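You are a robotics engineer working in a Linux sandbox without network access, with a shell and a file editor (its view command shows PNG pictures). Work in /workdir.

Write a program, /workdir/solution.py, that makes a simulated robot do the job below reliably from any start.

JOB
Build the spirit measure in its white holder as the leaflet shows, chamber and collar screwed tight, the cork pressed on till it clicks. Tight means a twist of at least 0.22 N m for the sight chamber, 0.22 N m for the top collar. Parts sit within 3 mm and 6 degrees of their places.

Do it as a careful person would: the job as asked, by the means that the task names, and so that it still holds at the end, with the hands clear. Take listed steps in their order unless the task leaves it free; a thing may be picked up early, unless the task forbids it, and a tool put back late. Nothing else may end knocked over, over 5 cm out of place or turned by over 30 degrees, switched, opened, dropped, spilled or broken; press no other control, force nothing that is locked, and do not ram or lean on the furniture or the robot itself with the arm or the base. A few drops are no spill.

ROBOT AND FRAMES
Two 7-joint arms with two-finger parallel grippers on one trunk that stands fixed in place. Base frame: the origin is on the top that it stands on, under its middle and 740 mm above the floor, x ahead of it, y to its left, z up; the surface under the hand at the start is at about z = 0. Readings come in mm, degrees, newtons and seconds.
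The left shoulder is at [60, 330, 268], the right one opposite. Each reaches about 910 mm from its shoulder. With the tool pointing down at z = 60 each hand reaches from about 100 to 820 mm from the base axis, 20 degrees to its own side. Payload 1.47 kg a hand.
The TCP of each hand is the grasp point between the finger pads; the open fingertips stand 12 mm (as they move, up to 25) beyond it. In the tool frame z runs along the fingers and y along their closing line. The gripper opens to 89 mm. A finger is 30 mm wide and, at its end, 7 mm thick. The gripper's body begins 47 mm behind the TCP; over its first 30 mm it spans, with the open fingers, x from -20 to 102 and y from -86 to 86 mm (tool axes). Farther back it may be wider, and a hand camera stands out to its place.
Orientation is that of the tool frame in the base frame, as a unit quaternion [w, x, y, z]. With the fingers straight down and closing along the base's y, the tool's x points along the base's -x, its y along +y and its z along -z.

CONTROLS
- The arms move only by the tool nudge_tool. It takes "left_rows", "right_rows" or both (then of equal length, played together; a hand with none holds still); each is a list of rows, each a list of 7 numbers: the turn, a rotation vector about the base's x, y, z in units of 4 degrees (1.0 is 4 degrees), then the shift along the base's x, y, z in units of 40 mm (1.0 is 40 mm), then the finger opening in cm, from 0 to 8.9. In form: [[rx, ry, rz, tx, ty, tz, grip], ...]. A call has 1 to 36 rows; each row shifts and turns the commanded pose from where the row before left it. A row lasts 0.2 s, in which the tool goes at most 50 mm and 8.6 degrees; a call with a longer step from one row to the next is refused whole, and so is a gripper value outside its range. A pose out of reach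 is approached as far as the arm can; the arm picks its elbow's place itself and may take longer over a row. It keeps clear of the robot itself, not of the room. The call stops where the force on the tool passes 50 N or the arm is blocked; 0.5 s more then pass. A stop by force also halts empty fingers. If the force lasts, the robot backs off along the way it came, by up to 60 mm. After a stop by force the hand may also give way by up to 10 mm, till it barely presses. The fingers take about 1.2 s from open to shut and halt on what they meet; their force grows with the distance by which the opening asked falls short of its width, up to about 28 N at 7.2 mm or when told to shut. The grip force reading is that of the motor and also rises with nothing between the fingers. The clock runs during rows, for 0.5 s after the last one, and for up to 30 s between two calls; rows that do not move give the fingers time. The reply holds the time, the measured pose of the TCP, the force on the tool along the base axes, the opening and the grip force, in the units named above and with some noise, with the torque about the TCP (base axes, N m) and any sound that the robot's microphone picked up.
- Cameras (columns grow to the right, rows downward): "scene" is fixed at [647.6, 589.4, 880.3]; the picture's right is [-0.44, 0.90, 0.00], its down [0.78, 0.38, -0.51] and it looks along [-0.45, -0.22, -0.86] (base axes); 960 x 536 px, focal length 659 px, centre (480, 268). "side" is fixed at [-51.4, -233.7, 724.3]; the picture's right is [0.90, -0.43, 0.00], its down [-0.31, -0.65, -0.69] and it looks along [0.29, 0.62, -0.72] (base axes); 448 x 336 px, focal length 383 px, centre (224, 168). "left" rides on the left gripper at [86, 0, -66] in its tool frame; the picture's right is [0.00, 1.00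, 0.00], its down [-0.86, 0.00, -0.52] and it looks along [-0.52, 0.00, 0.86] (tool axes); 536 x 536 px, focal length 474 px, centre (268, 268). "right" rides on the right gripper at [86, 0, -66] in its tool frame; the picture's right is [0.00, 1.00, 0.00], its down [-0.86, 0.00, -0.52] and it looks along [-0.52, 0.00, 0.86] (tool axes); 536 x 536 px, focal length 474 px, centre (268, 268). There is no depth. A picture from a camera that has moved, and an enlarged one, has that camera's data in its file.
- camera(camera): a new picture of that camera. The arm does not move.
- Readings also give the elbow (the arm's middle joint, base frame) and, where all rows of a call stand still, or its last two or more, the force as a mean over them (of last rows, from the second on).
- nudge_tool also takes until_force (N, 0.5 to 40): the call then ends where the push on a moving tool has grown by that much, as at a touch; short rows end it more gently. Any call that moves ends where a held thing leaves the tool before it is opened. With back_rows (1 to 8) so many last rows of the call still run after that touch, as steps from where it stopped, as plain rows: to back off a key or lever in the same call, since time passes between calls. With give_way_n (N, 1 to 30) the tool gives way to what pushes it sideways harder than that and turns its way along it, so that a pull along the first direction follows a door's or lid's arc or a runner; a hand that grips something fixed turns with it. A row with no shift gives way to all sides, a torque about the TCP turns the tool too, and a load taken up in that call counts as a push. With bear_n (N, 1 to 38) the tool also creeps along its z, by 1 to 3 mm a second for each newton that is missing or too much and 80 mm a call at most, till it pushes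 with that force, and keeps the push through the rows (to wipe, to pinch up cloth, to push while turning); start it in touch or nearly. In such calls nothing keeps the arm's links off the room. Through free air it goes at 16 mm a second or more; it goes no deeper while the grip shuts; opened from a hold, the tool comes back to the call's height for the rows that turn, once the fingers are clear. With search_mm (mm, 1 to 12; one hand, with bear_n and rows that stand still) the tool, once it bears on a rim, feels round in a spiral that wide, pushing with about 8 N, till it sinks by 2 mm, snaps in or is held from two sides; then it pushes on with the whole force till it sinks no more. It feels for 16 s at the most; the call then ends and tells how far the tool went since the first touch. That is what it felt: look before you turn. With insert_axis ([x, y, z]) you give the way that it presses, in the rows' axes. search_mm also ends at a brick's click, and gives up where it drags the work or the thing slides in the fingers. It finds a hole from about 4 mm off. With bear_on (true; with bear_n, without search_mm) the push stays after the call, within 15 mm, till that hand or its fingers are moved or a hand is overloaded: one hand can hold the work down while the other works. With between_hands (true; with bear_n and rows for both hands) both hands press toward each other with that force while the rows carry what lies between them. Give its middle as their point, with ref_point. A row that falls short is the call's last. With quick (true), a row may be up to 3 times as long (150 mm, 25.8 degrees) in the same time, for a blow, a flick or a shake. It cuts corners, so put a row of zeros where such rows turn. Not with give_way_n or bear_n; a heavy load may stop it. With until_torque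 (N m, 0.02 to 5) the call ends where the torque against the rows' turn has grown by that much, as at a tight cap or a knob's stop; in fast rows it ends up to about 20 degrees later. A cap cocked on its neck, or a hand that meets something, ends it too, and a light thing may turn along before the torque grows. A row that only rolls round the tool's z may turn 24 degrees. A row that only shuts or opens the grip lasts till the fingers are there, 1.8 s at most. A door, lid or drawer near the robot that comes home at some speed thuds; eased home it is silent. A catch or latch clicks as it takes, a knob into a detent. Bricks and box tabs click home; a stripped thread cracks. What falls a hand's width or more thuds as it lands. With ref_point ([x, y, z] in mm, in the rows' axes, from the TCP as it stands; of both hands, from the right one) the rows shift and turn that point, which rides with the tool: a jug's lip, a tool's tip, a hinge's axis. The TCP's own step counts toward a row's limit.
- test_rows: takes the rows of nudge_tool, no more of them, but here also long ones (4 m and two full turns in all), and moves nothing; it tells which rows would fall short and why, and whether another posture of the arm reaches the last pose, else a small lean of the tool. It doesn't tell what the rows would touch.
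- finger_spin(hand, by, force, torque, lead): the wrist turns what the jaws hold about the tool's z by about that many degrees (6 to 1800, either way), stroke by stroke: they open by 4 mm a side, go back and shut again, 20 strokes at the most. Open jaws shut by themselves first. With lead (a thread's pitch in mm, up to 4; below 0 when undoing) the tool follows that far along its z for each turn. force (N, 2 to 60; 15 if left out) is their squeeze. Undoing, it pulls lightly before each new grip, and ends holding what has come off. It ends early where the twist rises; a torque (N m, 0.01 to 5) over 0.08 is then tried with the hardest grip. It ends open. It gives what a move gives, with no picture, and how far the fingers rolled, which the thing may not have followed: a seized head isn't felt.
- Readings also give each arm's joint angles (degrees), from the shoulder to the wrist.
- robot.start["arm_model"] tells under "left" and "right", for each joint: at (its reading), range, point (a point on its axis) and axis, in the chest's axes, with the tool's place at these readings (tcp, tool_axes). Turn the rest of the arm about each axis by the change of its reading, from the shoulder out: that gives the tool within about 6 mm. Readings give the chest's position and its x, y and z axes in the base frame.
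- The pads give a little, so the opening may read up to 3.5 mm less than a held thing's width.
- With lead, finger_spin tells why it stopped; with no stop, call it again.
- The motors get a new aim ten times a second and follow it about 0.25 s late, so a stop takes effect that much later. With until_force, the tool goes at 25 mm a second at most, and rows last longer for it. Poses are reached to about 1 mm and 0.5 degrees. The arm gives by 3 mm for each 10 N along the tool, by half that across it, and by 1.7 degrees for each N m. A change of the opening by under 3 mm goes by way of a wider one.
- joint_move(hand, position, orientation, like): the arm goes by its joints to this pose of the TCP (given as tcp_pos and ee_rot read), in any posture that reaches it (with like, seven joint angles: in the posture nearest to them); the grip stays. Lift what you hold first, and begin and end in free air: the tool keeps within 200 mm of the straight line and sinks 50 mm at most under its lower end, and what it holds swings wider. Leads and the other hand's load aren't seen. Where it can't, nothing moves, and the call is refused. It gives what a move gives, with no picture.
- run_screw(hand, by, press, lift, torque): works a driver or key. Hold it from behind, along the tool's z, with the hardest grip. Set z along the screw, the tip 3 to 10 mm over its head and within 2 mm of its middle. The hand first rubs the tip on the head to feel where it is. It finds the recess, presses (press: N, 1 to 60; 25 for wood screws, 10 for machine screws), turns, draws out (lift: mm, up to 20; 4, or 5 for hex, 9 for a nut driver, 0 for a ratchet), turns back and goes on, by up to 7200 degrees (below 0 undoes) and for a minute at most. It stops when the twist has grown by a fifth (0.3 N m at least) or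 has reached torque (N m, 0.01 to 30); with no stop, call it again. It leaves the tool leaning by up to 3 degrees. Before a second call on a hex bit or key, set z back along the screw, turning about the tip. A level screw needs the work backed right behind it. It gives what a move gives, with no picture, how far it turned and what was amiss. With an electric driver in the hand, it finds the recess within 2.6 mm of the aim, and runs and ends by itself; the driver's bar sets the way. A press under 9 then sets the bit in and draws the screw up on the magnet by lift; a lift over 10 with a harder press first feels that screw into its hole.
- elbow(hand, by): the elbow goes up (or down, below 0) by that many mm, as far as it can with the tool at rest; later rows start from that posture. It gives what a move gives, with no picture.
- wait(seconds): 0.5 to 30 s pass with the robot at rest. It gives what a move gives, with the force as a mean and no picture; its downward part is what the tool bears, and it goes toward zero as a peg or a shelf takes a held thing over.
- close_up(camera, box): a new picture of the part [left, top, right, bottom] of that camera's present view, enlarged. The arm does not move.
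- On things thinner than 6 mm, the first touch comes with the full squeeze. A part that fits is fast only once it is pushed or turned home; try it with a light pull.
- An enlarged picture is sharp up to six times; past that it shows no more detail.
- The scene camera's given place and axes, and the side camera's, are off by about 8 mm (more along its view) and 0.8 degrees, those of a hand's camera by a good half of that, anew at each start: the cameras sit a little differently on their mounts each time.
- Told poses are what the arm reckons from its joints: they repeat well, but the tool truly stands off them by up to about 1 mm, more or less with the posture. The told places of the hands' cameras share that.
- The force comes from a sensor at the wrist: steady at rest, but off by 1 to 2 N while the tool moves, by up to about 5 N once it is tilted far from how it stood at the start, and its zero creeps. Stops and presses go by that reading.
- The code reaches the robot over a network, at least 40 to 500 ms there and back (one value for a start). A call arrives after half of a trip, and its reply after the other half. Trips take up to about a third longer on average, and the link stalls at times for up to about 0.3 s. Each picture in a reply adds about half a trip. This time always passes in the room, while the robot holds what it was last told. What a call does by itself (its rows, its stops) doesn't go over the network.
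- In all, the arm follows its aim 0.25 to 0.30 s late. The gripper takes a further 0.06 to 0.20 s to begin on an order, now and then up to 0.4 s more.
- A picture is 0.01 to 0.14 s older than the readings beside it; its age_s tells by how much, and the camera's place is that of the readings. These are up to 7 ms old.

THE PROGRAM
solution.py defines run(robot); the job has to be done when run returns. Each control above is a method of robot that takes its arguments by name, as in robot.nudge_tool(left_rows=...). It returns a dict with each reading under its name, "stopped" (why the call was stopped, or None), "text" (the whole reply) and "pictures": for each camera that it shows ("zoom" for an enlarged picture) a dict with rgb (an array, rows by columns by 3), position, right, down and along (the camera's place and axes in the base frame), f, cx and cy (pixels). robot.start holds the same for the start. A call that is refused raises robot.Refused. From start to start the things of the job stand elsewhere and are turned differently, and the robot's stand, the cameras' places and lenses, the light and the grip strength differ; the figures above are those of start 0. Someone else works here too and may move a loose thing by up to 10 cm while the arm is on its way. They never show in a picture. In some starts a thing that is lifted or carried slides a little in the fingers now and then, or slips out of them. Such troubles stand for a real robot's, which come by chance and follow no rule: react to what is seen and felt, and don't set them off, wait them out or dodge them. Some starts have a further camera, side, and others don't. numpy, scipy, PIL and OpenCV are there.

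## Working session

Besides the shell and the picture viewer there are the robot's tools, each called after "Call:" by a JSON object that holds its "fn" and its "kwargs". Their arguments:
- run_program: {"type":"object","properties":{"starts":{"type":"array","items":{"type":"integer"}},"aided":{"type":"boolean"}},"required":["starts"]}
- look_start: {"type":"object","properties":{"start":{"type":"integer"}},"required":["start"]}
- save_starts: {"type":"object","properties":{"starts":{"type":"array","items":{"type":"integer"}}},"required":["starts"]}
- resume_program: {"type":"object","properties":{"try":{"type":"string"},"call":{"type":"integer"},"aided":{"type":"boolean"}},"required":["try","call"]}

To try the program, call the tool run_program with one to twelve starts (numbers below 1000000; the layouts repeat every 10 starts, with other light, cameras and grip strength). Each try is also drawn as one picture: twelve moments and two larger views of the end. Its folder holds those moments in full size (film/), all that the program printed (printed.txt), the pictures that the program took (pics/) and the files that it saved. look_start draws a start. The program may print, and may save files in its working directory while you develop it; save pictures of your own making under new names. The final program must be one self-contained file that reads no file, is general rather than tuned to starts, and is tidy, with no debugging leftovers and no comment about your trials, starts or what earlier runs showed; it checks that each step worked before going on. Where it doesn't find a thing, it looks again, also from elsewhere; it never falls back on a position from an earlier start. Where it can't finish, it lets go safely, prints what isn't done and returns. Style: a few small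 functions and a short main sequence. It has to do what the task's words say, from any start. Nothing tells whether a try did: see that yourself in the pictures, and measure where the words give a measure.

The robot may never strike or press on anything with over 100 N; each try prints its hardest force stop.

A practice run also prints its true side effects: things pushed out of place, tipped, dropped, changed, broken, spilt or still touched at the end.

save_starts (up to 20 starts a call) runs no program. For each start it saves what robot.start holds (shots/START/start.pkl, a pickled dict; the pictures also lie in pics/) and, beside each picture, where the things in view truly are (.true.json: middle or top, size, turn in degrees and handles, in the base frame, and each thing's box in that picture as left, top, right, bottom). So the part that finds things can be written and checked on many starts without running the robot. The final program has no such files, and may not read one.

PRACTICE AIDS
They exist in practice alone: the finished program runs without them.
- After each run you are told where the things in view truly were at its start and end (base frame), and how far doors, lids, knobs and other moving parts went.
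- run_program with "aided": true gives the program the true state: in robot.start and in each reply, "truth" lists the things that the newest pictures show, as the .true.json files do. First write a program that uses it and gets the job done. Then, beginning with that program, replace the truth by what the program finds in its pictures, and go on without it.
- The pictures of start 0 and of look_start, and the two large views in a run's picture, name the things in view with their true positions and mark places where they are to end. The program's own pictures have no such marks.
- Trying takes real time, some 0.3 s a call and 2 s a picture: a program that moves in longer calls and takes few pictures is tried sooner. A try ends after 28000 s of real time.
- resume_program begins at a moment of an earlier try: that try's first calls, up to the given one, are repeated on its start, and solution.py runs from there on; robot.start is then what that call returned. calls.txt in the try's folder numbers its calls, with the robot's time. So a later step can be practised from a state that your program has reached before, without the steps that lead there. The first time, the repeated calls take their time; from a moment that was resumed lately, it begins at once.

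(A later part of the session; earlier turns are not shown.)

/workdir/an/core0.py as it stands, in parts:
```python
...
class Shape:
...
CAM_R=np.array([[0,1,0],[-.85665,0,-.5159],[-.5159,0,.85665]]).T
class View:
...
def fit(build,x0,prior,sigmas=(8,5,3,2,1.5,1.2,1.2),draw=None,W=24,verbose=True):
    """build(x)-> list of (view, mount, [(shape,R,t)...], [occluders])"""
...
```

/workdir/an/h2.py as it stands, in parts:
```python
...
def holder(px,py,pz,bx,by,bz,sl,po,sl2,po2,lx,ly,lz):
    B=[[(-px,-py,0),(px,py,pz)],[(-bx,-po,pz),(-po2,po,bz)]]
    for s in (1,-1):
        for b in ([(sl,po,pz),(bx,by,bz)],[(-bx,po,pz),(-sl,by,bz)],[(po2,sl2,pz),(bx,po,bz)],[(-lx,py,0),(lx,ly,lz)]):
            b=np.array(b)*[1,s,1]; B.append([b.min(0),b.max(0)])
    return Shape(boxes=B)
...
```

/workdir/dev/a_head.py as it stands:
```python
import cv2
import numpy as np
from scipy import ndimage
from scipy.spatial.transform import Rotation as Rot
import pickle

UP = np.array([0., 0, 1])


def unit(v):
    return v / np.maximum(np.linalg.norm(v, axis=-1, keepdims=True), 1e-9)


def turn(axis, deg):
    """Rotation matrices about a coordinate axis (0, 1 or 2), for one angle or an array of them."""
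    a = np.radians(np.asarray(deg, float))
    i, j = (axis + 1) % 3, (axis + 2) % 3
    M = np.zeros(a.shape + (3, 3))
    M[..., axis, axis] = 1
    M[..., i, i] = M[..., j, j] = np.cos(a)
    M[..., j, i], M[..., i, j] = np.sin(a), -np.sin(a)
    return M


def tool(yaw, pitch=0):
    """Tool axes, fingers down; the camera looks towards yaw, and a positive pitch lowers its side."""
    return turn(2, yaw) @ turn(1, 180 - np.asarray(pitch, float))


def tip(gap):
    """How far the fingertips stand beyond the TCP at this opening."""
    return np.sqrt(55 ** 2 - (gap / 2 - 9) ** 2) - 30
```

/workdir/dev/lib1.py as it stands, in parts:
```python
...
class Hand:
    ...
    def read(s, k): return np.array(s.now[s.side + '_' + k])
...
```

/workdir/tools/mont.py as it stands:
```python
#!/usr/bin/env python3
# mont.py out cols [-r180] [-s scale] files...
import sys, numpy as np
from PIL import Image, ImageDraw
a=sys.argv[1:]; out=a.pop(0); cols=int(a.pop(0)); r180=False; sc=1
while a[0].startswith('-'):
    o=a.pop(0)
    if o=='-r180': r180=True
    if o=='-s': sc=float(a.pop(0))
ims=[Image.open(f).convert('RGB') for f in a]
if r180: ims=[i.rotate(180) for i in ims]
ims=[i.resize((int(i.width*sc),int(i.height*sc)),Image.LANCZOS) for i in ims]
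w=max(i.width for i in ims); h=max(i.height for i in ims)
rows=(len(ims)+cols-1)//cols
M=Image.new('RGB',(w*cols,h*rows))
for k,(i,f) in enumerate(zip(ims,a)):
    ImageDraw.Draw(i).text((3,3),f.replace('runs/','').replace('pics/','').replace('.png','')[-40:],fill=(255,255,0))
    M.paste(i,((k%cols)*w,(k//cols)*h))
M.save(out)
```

```bash
cd /workdir; grep "^glide\|^jaws" runs/007_start1/printed.txt | cut -c1-170; sed -n 1,12p runs/007_start1/calls.txt | cut -c1-200; python tools/mont.py pics/a.png 2 shots/0/pics/000_scene.png shots/3/pics/000_scene.png shots/6/pics/000_scene.png shots/8/pics/000_scene.png
```

```text
glide [300. 450. 150.] err [ 0.1 -0.1 -0.1] [-0.11 -0.11 -0.11] None F [-0.3  0.5 -0.3] gap 88.8 0.1
glide [300. 450. 150.] err [-0.1  0.7  0. ] [ 0.34 -0.11  0.  ] None F [ 0.  -0.2 -0.4] gap 88.8 0.0
glide [300. 450. 150.] err [ 0.  -0.2 -0.3] [-0.23  0.46 -0.11] None F [-0.4  0.3 -0.3] gap 88.8 0.1
glide [300. 450. 150.] err [ 0.1  0.  -0.1] [-0.11 -0.11 -0.  ] None F [-0.4  0.2 -0.4] gap 88.8 0.0
glide [305. 455. 120.] err [-0.5 -0.8  0.4] [ 0.46 -0.23  0.46] None F [-0.3  0.   0. ] gap 88.8 0.1
glide [305. 455. 120.] err [0.1 0.8 0.1] [-0.23  0.11 -0.34] None F [ 0.   0.2 -0.1] gap 88.8 0.0
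glide [305. 455. 120.] err [ 0.2 -0.5  0. ] [-0.23  0.11  0.23] None F [ 0.1  0.3 -0.3] gap 88.8 0.1
glide [305. 455. 120.] err [0.3 0.5 0.1] [ 0.34  0.11 -0.34] None F [ 0.   0.3 -0.3] gap 88.8 0.1
glide [305.5 455.  120. ] err [-0.5 -0.4  0.1] [-0.23 -0.46  0.23] None F [-0.4  0.1 -0.2] gap 88.8 0.0
glide [305.5 455.  120. ] err [-0.3  0.5 -0.1] [0.   0.23 0.  ] None F [-0.1 -0.1 -0.2] gap 88.8 0.1
glide [305.5 455.3 120. ] err [ 0.6 -0.7  0. ] [0.   0.23 0.  ] None F [ 0.   0.  -0.2] gap 88.8 0.0
glide [305.5 455.3 120. ] err [-0.6  0.4 -0.3] [ 0.11 -0.34  0.  ] None F [ 0.  -0.3  0. ] gap 88.8 0.1
jaws 89 88.8 0.1 [ 0.1  0.  -0.3] None
jaws 60 60.0 0.0 [ 0.2 -0.1 -0.4] None
jaws 30 30.0 0.0 [ 0.3  0.1 -0.3] None
jaws 0 0.0 22.5 [ 0.3  0.  -0.2] None
jaws 89 88.8 0.0 [ 0.1  0.1 -0.8] None
jaws 54 54.0 0.0 [-0.1 -0.3  0.3] None
glide [308.  305.  107.7] err [-0.9 -0.5 -0.4] [ 0.   -0.23  0.  ] None F [-0.6 -0.1 -0.3] gap 54.0 0.0
glide [308.  305.   77.7] err [0.3 0.5 0.1] [-0.   -0.23  0.11] None F [-0.4  0.3 -0.1] gap 54.0 0.0
jaws 0 28.0 28.0 [-0.2  0.1  0.2] None
glide [308.  305.  187.7] err [0.4 0.1 0.6] [-0.    0.    0.23] None F [-0.4  0.4 -0.4] gap 28.0 28.0
glide [308.  305.   87.7] err [-0.2  0.1 -0. ] [ 0.11 -0.11  0.11] None F [-0.5  0.1 -0.8] gap 28.0 27.6
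glide [308.  305.   77.7] err [0.3 0.1 0.2] [-0.23  0.23 -0.11] None F [-0.8 -0.7  2. ] gap 28.0 27.6
jaws 49 49.2 0.0 [-0.6  0.3  0.1] None
glide [308.  305.  187.7] err [-0.4  0.  -0.6] [-0.23  0.11 -0.11] None F [-0.5  0.2 -0.7] gap 49.2 0.1
jaws 39 39.2 0.1 [-0.7  0.  -0.4] None
glide [228. 280.  83.] err [-0.3 -0.4 -0.2] [ 0.    0.34 -0.11] None F [-0.9  0.1 -0.3] gap 39.2 0.0
glide [228. 280.  53.] err [ 0.  -0.5  1.3] [ 0.11 -0.34  0.34] None F [-0.8  0.3  0.3] gap 39.2 0.0
jaws 0 14.0 27.7 [-0.5  0.2 -0.2] None
glide [228. 280. 163.] err [-0.3  0.4 -0.2] [-0.46  0.11 -0.11] None F [-1.   0.1 -0.5] gap 14.0 27.6
glide [228. 280.  63.] err [ 0.  -0.2 -0.4] [-0.   -0.11  0.23] None F [-0.6  0.   0. ] gap 14.0 27.7
glide [228. 280.  53.] err [0.3 0.  0.7] [-0.   -0.23  0.23] None F [-0.7  0.3  1.9] gap 14.0 28.0
jaws 34 33.6 0.1 [-0.4  0.3 -0.1] None
glide [228. 280. 163.] err [-0.3  0.   0. ] [-0.11 -0.34  0.34] None F [-0.3  0.3 -0.4] gap 33.6 0.1
jaws 54 53.6 0.1 [-0.5  0.2 -0.3] None
glide [ 99.  578.   96.7] err [ 0.3 -0.2  0.5] [-0.1  -0.06  0.26] None F [-0.9  0.1 -0.3] gap 53.6 0.0
glide [ 99.  578.   66.7] err [-0.2  0.2  0.1] [-0.26 -0.02 -0.16] None F [-0.5  0.  -0.4] gap 53.6 0.2
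jaws 0 28.8 28.0 [-0.9 -0.1  0.1] None
glide [ 99.  578.  176.7] err [-0.1  0.4  0.1] [ 0.06 -0.1  -0.25] None F [-0.3  0.2 -1.4] gap 28.8 27.6
glide [ 99.  578.   76.7] err [-0.1 -0.9 -0.3] [0.1  0.06 0.  ] None F [-0.6  0.1 -0.6] gap 28.8 28.2
glide [ 99.  578.   66.7] err [-0.4  0.5  0.1] [0.1  0.06 0.1 ] None F [-0.6  0.1 -1.2] gap 28.8 27.8
jaws 49 48.8 0.1 [-0.5  0.2 -0.4] None
glide [ 99.  578.  176.7] err [-0.2  0.1  0.3] [ 0.21 -0.14  0.1 ] None F [-0.8  0.1 -0.8] gap 48.8 0.0
1 1.7 s joint_move
2 3.6 s joint_move
3 5.7 s joint_move
4 7.7 s joint_move
5 8.1 s close_up
6 10.5 s joint_move
7 12.8 s joint_move
8 15.3 s joint_move
9 17.5 s joint_move
10 19.8 s joint_move
11 20.2 s close_up
12 22.7 s joint_move
```

View /workdir/pics/a.png

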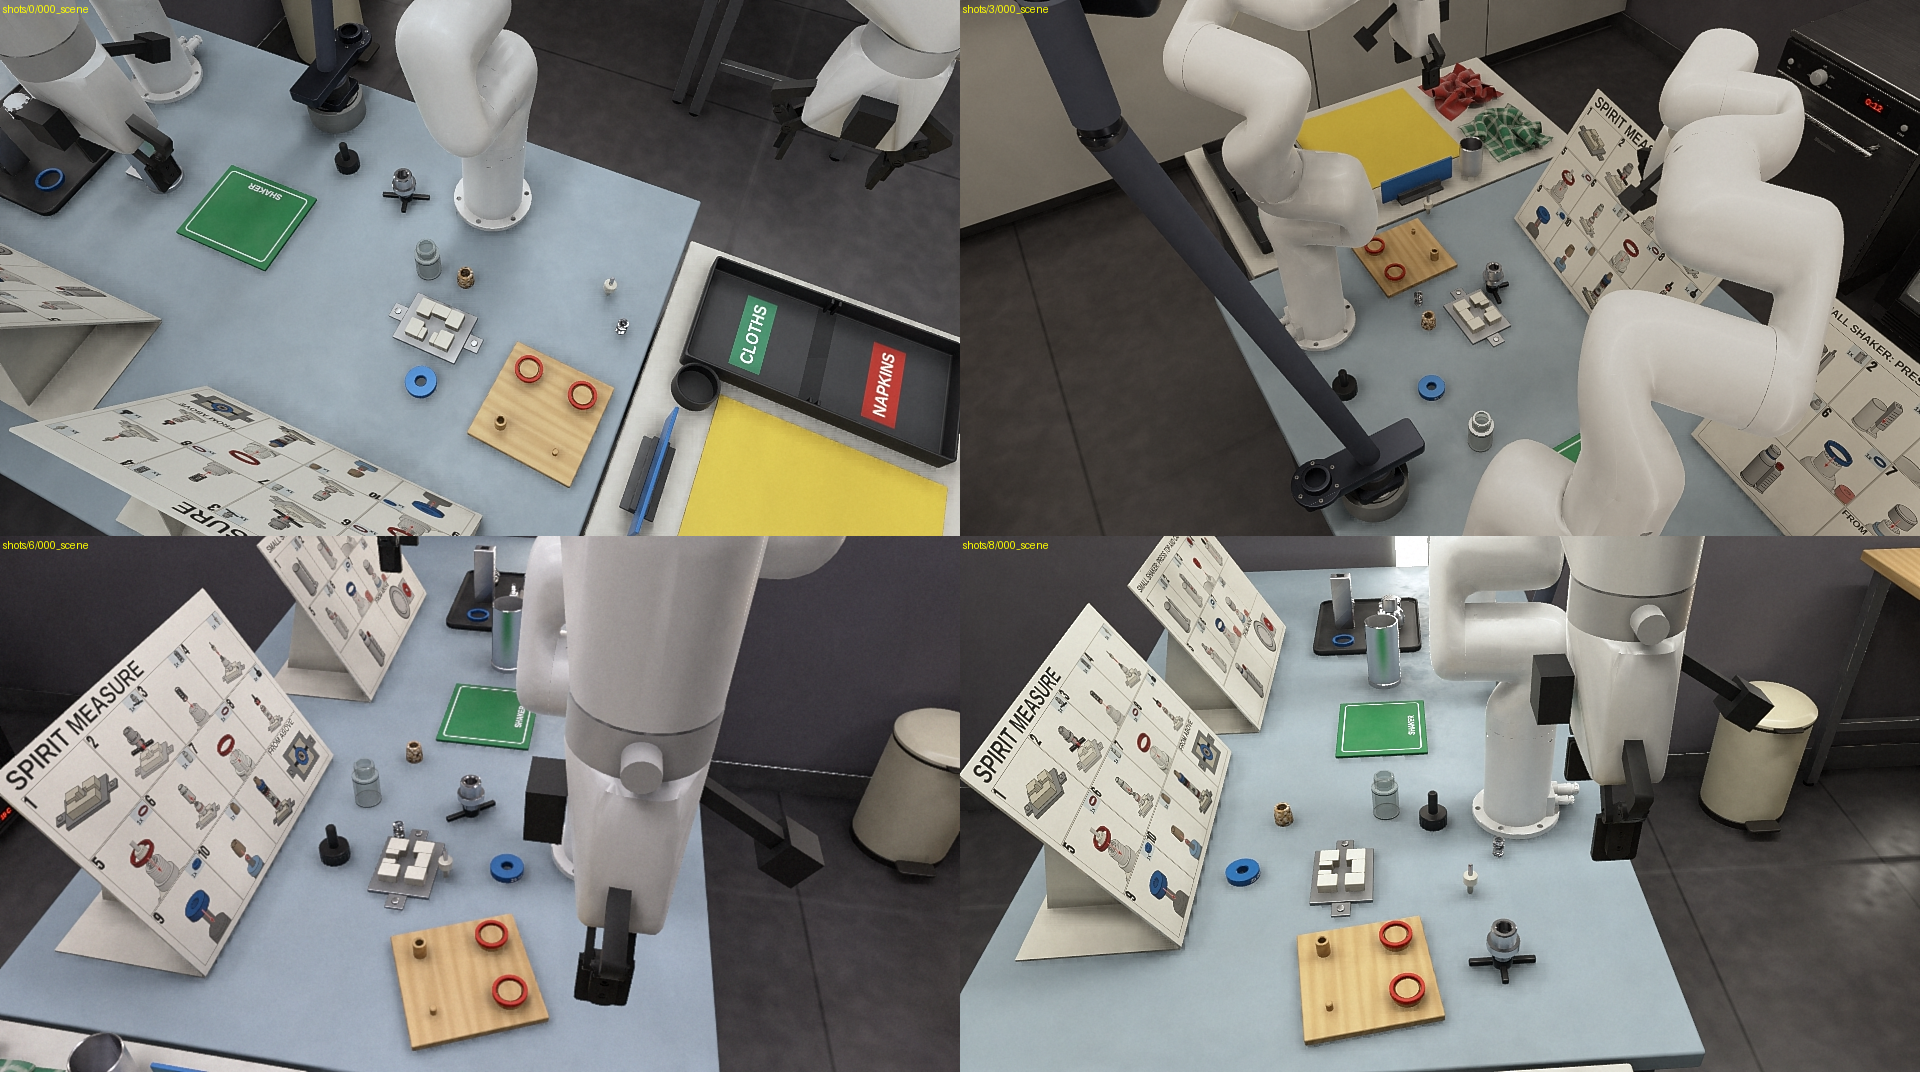

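```bash
cd /workdir; grep -n -A6 "test_rows" dev/e*.py dev/lib0.py | head -40; grep -m6 -i "short\|reach" runs/004_start1/printed.txt runs/005_start9/printed.txt | cut -c1-400; python - <<'EOF'
import pickle
s=pickle.load(open('/workdir/shots/1/start.pkl','rb'))
print({k:(v if k not in('pictures','arm_model','text') else '...') for k,v in s.items()}); print(s['text'])
for n in range(10):
    s=pickle.load(open(f'/workdir/shots/{n}/start.pkl','rb')); print(n,s['left_tcp_pos'],s['left_joint angles'],s['right_tcp_pos'],s['right_joint angles'],s['pictures']['left']['f'],s['chest position'])
EOF
```

```text
dev/e1.py:28:        r=robot.test_rows(left_rows=rows)
dev/e1.py-29-        print(pitch,yaw,r['text'])
dev/e1.py-30-    print(r.keys())
--
dev/e2.py:10:            t=robot.test_rows(left_rows=rows)['text']
dev/e2.py-11-            print(tilt,yaw,r,t.replace('left hand would fall short','SHORT'))
dev/e2.py-12-            if 'no clear posture' in t: break
runs/004_start1/printed.txt:0 0 200 SHORT: row 1 (row 1: the arm would meet the robot's body; short by 18.0 mm and 0.0 degrees; another posture of the arm reaches the last pose)
runs/004_start1/printed.txt:0 0 170 SHORT: row 1 (row 1: the arm would meet the robot's body; short by 60.0 mm and 0.0 degrees; no clear posture reaches the last pose from here; it does with the tool turned by [-11.0, 11.0, 0.0] degrees about the base axes)
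runs/004_start1/printed.txt:0 90 200 SHORT: row 1 (row 1: the arm would meet the robot's body; short by 92.0 mm and 42.0 degrees; another posture of the arm reaches the last pose)
runs/004_start1/printed.txt:0 90 170 SHORT: row 1 (row 1: the arm would meet the robot's body; short by 106.0 mm and 45.0 degrees; another posture of the arm reaches the last pose)
runs/004_start1/printed.txt:0 90 150 SHORT: row 1 (row 1: the arm would meet the robot's body; short by 120.0 mm and 48.0 degrees; no clear posture reaches the last pose from here; it does with the tool turned by [0.0, 15.0, 0.0] degrees about the base axes)
runs/004_start1/printed.txt:0 180 200 SHORT: row 1 (row 1: joint 2, 7 at its end (1 is at the shoulder); short by 123.0 mm and 110.0 degrees; another posture of the arm reaches the last pose)
{'stopped': None, 'text': '...', 't': 0.0, 'left_tcp_pos': [67.6, 730.3, 265.8], 'left_ee_rot': [0.0, 0.0, 1.0, 0.0], 'left_contact_force': [0.0, 0.0, 0.0], 'left_ft_torque': [0.0, 0.0, 0.0], 'left_finger_gap': 88.8, 'left_gripper_force': 0.0, 'left_joint angles': [-87.8, -14.5, -1.0, 125.8, -0.2, 68.7, 91.3], 'left_elbow': [57.9, 307.1, 564.9], 'right_tcp_pos': [455.0, 81.9, 247.5], 'right_ee_rot': [-0.001, 0.0, 1.0, -0.001], 'right_contact_force': [0.0, 0.0, 0.0], 'right_ft_torque': [0.0, 0.0, 0.0], 'right_finger_gap': 88.8, 'right_gripper_force': 0.0, 'right_joint angles': [43.0, 19.1, 3.9, 89.1, -1.3, 71.9, -133.0], 'right_elbow': [163.9, -228.0, 527.9], 'chest position': [-0.0, 0.1, 268.0], 'chest axes': [[1.0, 0.0, 0.0], [0.0, 1.0, 0.0], [0.0, 0.0, 1.0]], 'pictures': '...', 'arm_model': '...'}
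t: 0.0
left_tcp_pos: [67.6, 730.3, 265.8]
left_ee_rot: [0.0, 0.0, 1.0, 0.0]
left_contact_force: [0.0, 0.0, 0.0]
left_ft_torque: [0.0, 0.0, 0.0]
left_finger_gap: 88.8
left_gripper_force: 0.0
left_joint angles: [-87.8, -14.5, -1.0, 125.8, -0.2, 68.7, 91.3]
left_elbow: [57.9, 307.1, 564.9]
right_tcp_pos: [455.0, 81.9, 247.5]
right_ee_rot: [-0.001, 0.0, 1.0, -0.001]
right_contact_force: [0.0, 0.0, 0.0]
right_ft_torque: [0.0, 0.0, 0.0]
right_finger_gap: 88.8
right_gripper_force: 0.0
right_joint angles: [43.0, 19.1, 3.9, 89.1, -1.3, 71.9, -133.0]
right_elbow: [163.9, -228.0, 527.9]
chest position: [-0.0, 0.1, 268.0]
chest axes: [[1.0, 0.0, 0.0], [0.0, 1.0, 0.0], [0.0, 0.0, 1.0]]
0 [68.4, 730.4, 314.8] [-86.7, -15.3, -1.8, 118.5, -0.5, 76.8, 91.6] [389.4, 44.7, 318.3] [44.4, 3.8, 4.5, 97.6, -0.3, 78.5, -131.0] 473.9 [0.1, -0.2, 268.0]
1 [67.6, 730.3, 265.8] [-87.8, -14.5, -1.0, 125.8, -0.2, 68.7, 91.3] [455.0, 81.9, 247.5] [43.0, 19.1, 3.9, 89.1, -1.3, 71.9, -133.0] 473.9 [-0.0, 0.1, 268.0]
2 [68.0, 730.8, 342.9] [-86.2, -15.1, -2.2, 113.7, -0.6, 81.3, 91.7] [462.0, 24.0, 260.3] [31.8, 11.8, 10.7, 97.2, -2.3, 71.2, -137.0] 473.9 [0.1, 0.0, 268.1]
3 [363.5, 502.9, 322.8] [-52.1, -26.8, 17.7, 125.6, 8.0, 80.2, 142.3] [495.5, 7.8, 300.8] [22.8, 15.0, 17.7, 86.9, -4.6, 78.7, -139.3] 473.9 [-0.1, -0.0, 267.9]
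4 [68.5, 730.8, 279.5] [-87.7, -14.9, -1.0, 123.9, -0.3, 70.9, 91.5] [388.5, 53.2, 343.4] [44.6, 5.3, 5.1, 91.6, -0.4, 83.1, -130.3] 473.9 [0.1, 0.1, 267.8]
5 [68.6, 730.3, 289.2] [-86.8, -15.1, -1.8, 122.5, -0.4, 72.6, 91.7] [461.4, 33.8, 268.4] [34.7, 12.8, 8.5, 94.4, -1.9, 72.9, -136.5] 473.9 [-0.0, 0.1, 268.1]
6 [68.5, 730.4, 329.3] [-86.8, -15.3, -1.8, 116.2, -0.5, 79.1, 91.6] [389.8, 38.3, 276.5] [43.4, 3.2, 4.9, 105.2, -0.3, 71.6, -131.6] 473.9 [0.1, -0.1, 268.0]
7 [68.5, 730.2, 349.9] [-86.9, -15.0, -1.6, 112.5, -0.4, 82.5, 91.6] [388.5, 48.3, 345.1] [43.9, 4.6, 5.4, 92.3, -0.4, 83.2, -130.6] 473.9 [-0.1, 0.0, 268.0]
8 [68.5, 730.3, 324.5] [-86.0, -15.3, -2.4, 116.9, -0.6, 78.4, 91.8] [462.6, 10.0, 338.0] [30.6, 10.0, 10.8, 86.9, -1.9, 83.3, -138.6] 473.9 [-0.1, -0.0, 268.0]
9 [68.5, 730.5, 345.8] [-86.8, -15.1, -1.7, 113.3, -0.4, 81.8, 91.6] [385.1, 69.3, 305.3] [46.6, 7.0, 4.5, 95.8, -0.6, 77.2, -128.8] 473.9 [0.1, -0.1, 267.9]
```

```bash
cd /workdir; cat > an/h4.py <<'EOF'
exec(open('/workdir/an/core0.py').read())
np.set_printoptions(precision=2,suppress=True,linewidth=200)
L=pickle.load(open('runs/007_start1/log.pkl','rb')); V=[View(l[2],1.3) for l in L]
M=np.array([-2.09,1.77,2.3,-.3,-.37,.38,0])
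for i in (0,5,8,30,38):
    v=V[i]; print(L[i][3], v.p, v.R.T)
s=pickle.load(open('/workdir/shots/1/start.pkl','rb')); p=s['pictures']['left']; np.set_printoptions(precision=5)
R=Rot.from_quat(np.roll(s['left_ee_rot'],-1)).as_matrix(); print(R.T@(p['position']-np.array(s['left_tcp_pos'])), np.array([p['right'],p['down'],p['along']])@R)
np.set_printoptions(precision=2)
def toolpose(i): v=V[i]; return v.R@CAM_R.T, np.array(L[i][3])
for i in range(42):
    R,p=toolpose(i); print(i, R.T@(V[i].p-p), end='; ')
def collar(r0,z1,r1,z2,r2,z3,r3,h): return Shape([(0,0),(r0,0),(r0,z1),(r1,z2),(r2,z2),(r2,z3),(r3,h),(0,h)])
body=Shape([(0,0),(11,0),(12,1),(12,14),(10.8,14),(10.8,27),(19,30),(19,40),(14.4,40),(14.4,58.4),(12.8,60),(9.8,60),(8.6,58.8),(8.6,45),(0,45)],boxes=[[(-3.2,-38.8,0),(3.2,38.8,7.2)],[(0,-3.2,0),(31.8,3.2,7.2)]])
cham=Shape([(15.1,0),(19.1,0),(19.1,50),(14.4,50),(14.4,66.4),(12.8,68),(10.5,68),(10.5,46),(15.1,46)],lines=[(19.2,2),(19.2,3.6),(19.2,45),(19.2,46.6)],clear=True)
col=Shape([(0,0),(20,0),(20,19),(19,20),(7,20),(7,52),(5.5,54),(0,54)])
def fing(g): return Shape(boxes=[[(-15,g/2,tip(g)-39),(15,g/2+7,tip(g))],[(-15,-g/2-7,tip(g)-39),(15,-g/2,tip(g))]])
for i,sh,z,yaw,dx in ((30,cham,77.7,0,0),(34,col,54.3,0,0),(38,body,66.7,-6,6.5)):
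    R,p=toolpose(i)
    def build(x): return [(V[i],M,[(sh,R@Rot.from_rotvec(x[3:],degrees=True).as_matrix()@turn(1,180)@turn(2,yaw),p+R@x[:3])],[(fing(L[i][4]),R,p)])]
    print(fit(build,np.array([dx,0,z,0,0,0.]),[3,2,3,1,5,5*(yaw!=0)],sigmas=(12,8,5,3,2,2,1.5),draw=f'pics/f_{i}.png'))
cv2.imwrite('pics/a.png',np.hstack([cv2.imread(f'pics/f_{i}.png') for i in (30,34,38)]))
EOF
python an/h4.py
```

```text
[277.8 462.7 120.1] [191.9 462.3 185.9] [[ 0.    1.    0.  ]
 [ 0.86 -0.    0.52]
 [ 0.52  0.   -0.86]]
[241.2 516.2 126.6] [168.1 589.4 158.4] [[ 0.71  0.71  0.  ]
 [ 0.44 -0.44  0.78]
 [ 0.55 -0.55 -0.63]]
[299.8 380.3 329.9] [194.  380.2 352.9] [[ 0.    1.    0.  ]
 [ 0.56 -0.    0.83]
 [ 0.83 -0.   -0.56]]
[308.4 305.1 188.3] [222.8 304.4 253.5] [[-0.    1.    0.  ]
 [ 0.86  0.    0.52]
 [ 0.52  0.   -0.86]]
[ 98.9 578.4 176.8] [ 55.5 503.3 242.4] [[-0.86  0.5   0.  ]
 [ 0.43  0.74  0.52]
 [ 0.26  0.45 -0.85]]
[ 85.9  -0.5 -65.7] [[ 0.0003  1.     -0.0015]
 [-0.8557 -0.0005 -0.5174]
 [-0.5174  0.0014  0.8557]]
0 [ 85.82  -0.24 -65.9 ]; 1 [ 86.17  -0.61 -66.14]; 2 [ 85.87   0.17 -65.43]; 3 [ 86.25   0.82 -65.81]; 4 [ 85.69  -0.28 -65.92]; 5 [ 86.14   0.32 -65.52]; 6 [ 85.95   0.43 -65.6 ]; 7 [ 85.42   0.24 -65.83]; 8 [ 86.21  -0.49 -65.51]; 9 [ 86.2   -0.5  -65.51]; 10 [ 86.2   -0.49 -65.51]; 11 [ 86.2   -0.5  -65.52]; 12 [ 86.5   -0.9  -66.42]; 13 [ 86.75  -0.38 -66.78]; 14 [ 85.94  -0.52 -65.77]; 15 [ 86.14   0.55 -65.65]; 16 [ 86.55   0.63 -65.55]; 17 [ 85.66   0.08 -66.17]; 18 [ 85.8    0.64 -65.87]; 19 [ 86.3    0.25 -65.41]; 20 [ 85.92  -0.17 -65.95]; 21 [ 85.99  -0.87 -66.19]; 22 [ 85.89  -0.52 -65.9 ]; 23 [ 86.53  -0.47 -66.07]; 24 [ 85.72  -0.38 -66.07]; 25 [ 86.4   -0.25 -65.99]; 26 [ 86.6   -0.68 -65.78]; 27 [ 86.91  -0.91 -66.1 ]; 28 [ 86.26  -0.75 -65.67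]; 29 [ 86.94  -0.48 -66.37]; 30 [ 85.59  -0.4  -65.22]; 31 [ 85.96   0.69 -66.23]; 32 [ 85.96   0.68 -66.23]; 33 [ 85.96   0.69 -66.23]; 34 [ 85.88  -0.3  -65.8 ]; 35 [ 85.91   0.59 -66.15]; 36 [ 86.     0.69 -66.1 ]; 37 [ 85.96   0.69 -66.23]; 38 [ 86.44  -0.28 -66.  ]; 39 [ 86.06   0.78 -66.17]; 40 [ 85.91   0.69 -66.15]; 41 [ 86.01   0.82 -66.09]; match 0.73 rms 0.96
(array([-0.99, -0.38, 78.14, -0.  , -0.35,  0.  ]), array([0.12, 0.07, 0.14, 0.08, 0.09, 0.  ]))
match 0.74 rms 0.98
(array([-1.11, -0.41, 54.11,  0.09,  0.41,  0.  ]), array([0.18, 0.1 , 0.3 , 0.16, 0.4 , 0.  ]))
match 0.76 rms 1.04
(array([ 6.16, -0.14, 66.38, -0.14, -0.37, -0.22]), array([0.12, 0.09, 0.14, 0.1 , 0.13, 0.34]))
```

View /workdir/pics/a.png

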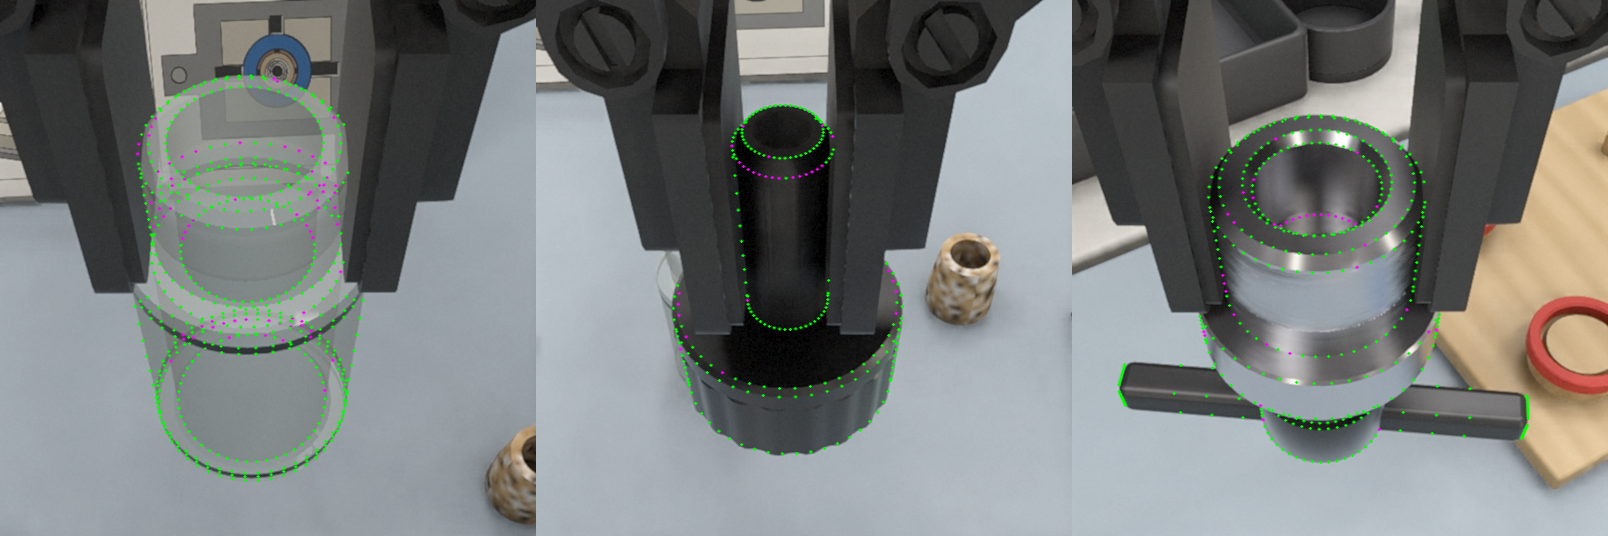

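```bash
cd /workdir; cat > an/h5.py <<'EOF'
exec(open('/workdir/an/core0.py').read())
np.set_printoptions(precision=2,suppress=True,linewidth=200)
for n in range(0,20,2):
    s=pickle.load(open(f'/workdir/shots/{n}/start.pkl','rb'))
    for side in ('left','right'):
        p=s['pictures'][side]; R=Rot.from_quat(np.roll(s[side+'_ee_rot'],-1)).as_matrix(); C=np.array([p['right'],p['down'],p['along']]).T
        print(n,side,R.T@(p['position']-np.array(s[side+'_tcp_pos'])), (C@CAM_R.T).T@(p['position']-np.array(s[side+'_tcp_pos'])), Rot.from_matrix(R.T@C@CAM_R.T).as_rotvec(degrees=True),end=' | ')
    print()
L=pickle.load(open('runs/007_start1/log.pkl','rb'))
exec(open('an/h2.py').read().split("def holder")[1].split("d0=")[0].join(["def holder",""]))
H=holder(39.52,49.44,6.14,29.82,33.82,18.87,5.11,13.01,5.06,13.16,11.45,71.68,3.23)
for mode in (0,1):
    V=[View(l[2]) for l in L[:8]]
    if mode:
        for v,l in zip(V,L): v.p=l[3]+v.R@CAM_R.T@[86,0,-66]
    def build(x): return [(v,x[:7],[(H,turn(2,x[10]),x[7:10])],[]) for v in V]
    x,e=fit(build,np.r_[-2,1.8,2.3,-.3,-.36,.38,0,305,450,0,0],[5,5,5,.5,.5,.5,0,10,10,1,2]); print(x,e)
    for v in V:
        y,e=fit(lambda y:[(v,x[:7],[(H,turn(2,y[3]),y[:3])],[])],x[7:],[3,3,3,2],verbose=False); print(y-x[7:])
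EOF
python an/h5.py
```

```text
0 left [ 87.1   -0.27 -65.7 ] [ 87.12  -0.18 -65.68] [-0.02  0.01 -0.05] | 0 right [ 85.6    0.53 -66.9 ] [ 85.54   0.7  -66.97] [-0.09 -0.05 -0.05] | 
2 left [ 86.03  -0.4  -65.53] [ 85.87  -0.44 -65.74] [ 0.02 -0.14  0.01] | 2 right [ 87.4   0.5 -67. ] [ 87.3    0.54 -67.14] [ 0.05 -0.09 -0.06] | 
4 left [ 85.9    0.63 -65.7 ] [ 85.79   0.6  -65.84] [ 0.04 -0.1  -0.01] | 4 right [ 86.7   -1.13 -67.1 ] [ 86.57  -1.23 -67.27] [ 0.02 -0.11  0.06] | 
6 left [ 87.1   0.5 -65.7] [ 87.12   0.65 -65.68] [-0.1   0.01 -0.02] | 6 right [ 85.7  -0.2 -66.9] [ 85.71  -0.04 -66.9 ] [-0.1   0.   -0.03] | 
8 left [ 87.3  -0.5 -65.9] [ 87.27  -0.51 -65.94] [-0.03 -0.03  0.03] | 8 right [ 86.3   1.2 -67. ] [ 86.29   1.3  -67.01] [-0.04 -0.01 -0.03] | 
10 left [ 86.27  -0.62 -65.77] [ 86.23  -0.51 -65.83] [-0.1  -0.04  0.01] | 10 right [ 87.    0.7 -66.8] [ 86.81   0.85 -67.04] [-0.09 -0.16 -0.04] | 
12 left [ 86.6   0.4 -65.9] [ 86.44   0.6  -66.12] [-0.01 -0.14 -0.13] | 12 right [ 85.57  -0.17 -66.77] [ 85.46  -0.06 -66.91] [ 0.04 -0.09 -0.1 ] | 
14 left [ 86.57  -0.83 -65.87] [ 86.44  -0.96 -66.05] [ 0.05 -0.12  0.04] | 14 right [ 86.9   1.2 -67. ] [ 86.72   1.14 -67.23] [ 0.02 -0.15  0.03] | 
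16 left [ 86.7   0.4 -65.6] [ 86.63   0.49 -65.69] [-0.01 -0.06 -0.05] | 16 right [ 85.73  -0.3  -66.94] [ 85.71  -0.3  -66.97] [-0.04 -0.02  0.03] | 
18 left [ 86.1    0.43 -65.8 ] [ 86.13   0.5  -65.77] [-0.05  0.02 -0.01] | 18 right [ 86.6  -0.9 -66.8] [ 86.67  -0.96 -66.72] [-0.05  0.06  0.07] | 
match 0.74 rms 0.88
[ -2.12   1.81   1.93  -0.3   -0.35   0.38   0.   305.14 450.08   0.03  -0.26] [0.11 0.13 0.12 0.03 0.03 0.15 0.   0.04 0.04 0.08 0.15]
[-0.26 -0.07  0.57 -0.03]
[ 0.09  0.06 -0.32  0.01]
[ 0.17  0.01 -0.21  0.14]
[-0.08 -0.28 -0.06  0.02]
[ 0.04  0.45 -0.29  0.13]
[-0.31  0.39  0.22 -0.06]
[-0.06  0.15 -0.02  0.04]
[ 0.13 -0.03 -0.41 -0.16]
match 0.73 rms 0.93
[ -2.43   1.39   1.66  -0.35  -0.27   0.32   0.   304.58 450.29   0.44  -0.2 ] [0.11 0.13 0.12 0.03 0.03 0.14 0.   0.04 0.04 0.08 0.14]
[-0.2  -0.07  0.38 -0.01]
[ 0.09  0.01 -0.76  0.03]
[0.33 0.11 0.07 0.17]
[-0.2   0.08 -0.08  0.05]
[ 0.14  0.51 -0.24  0.13]
[-0.23  0.24  0.33 -0.01]
[0.05 0.03 0.27 0.04]
[-0.02  0.03 -0.34 -0.15]
```

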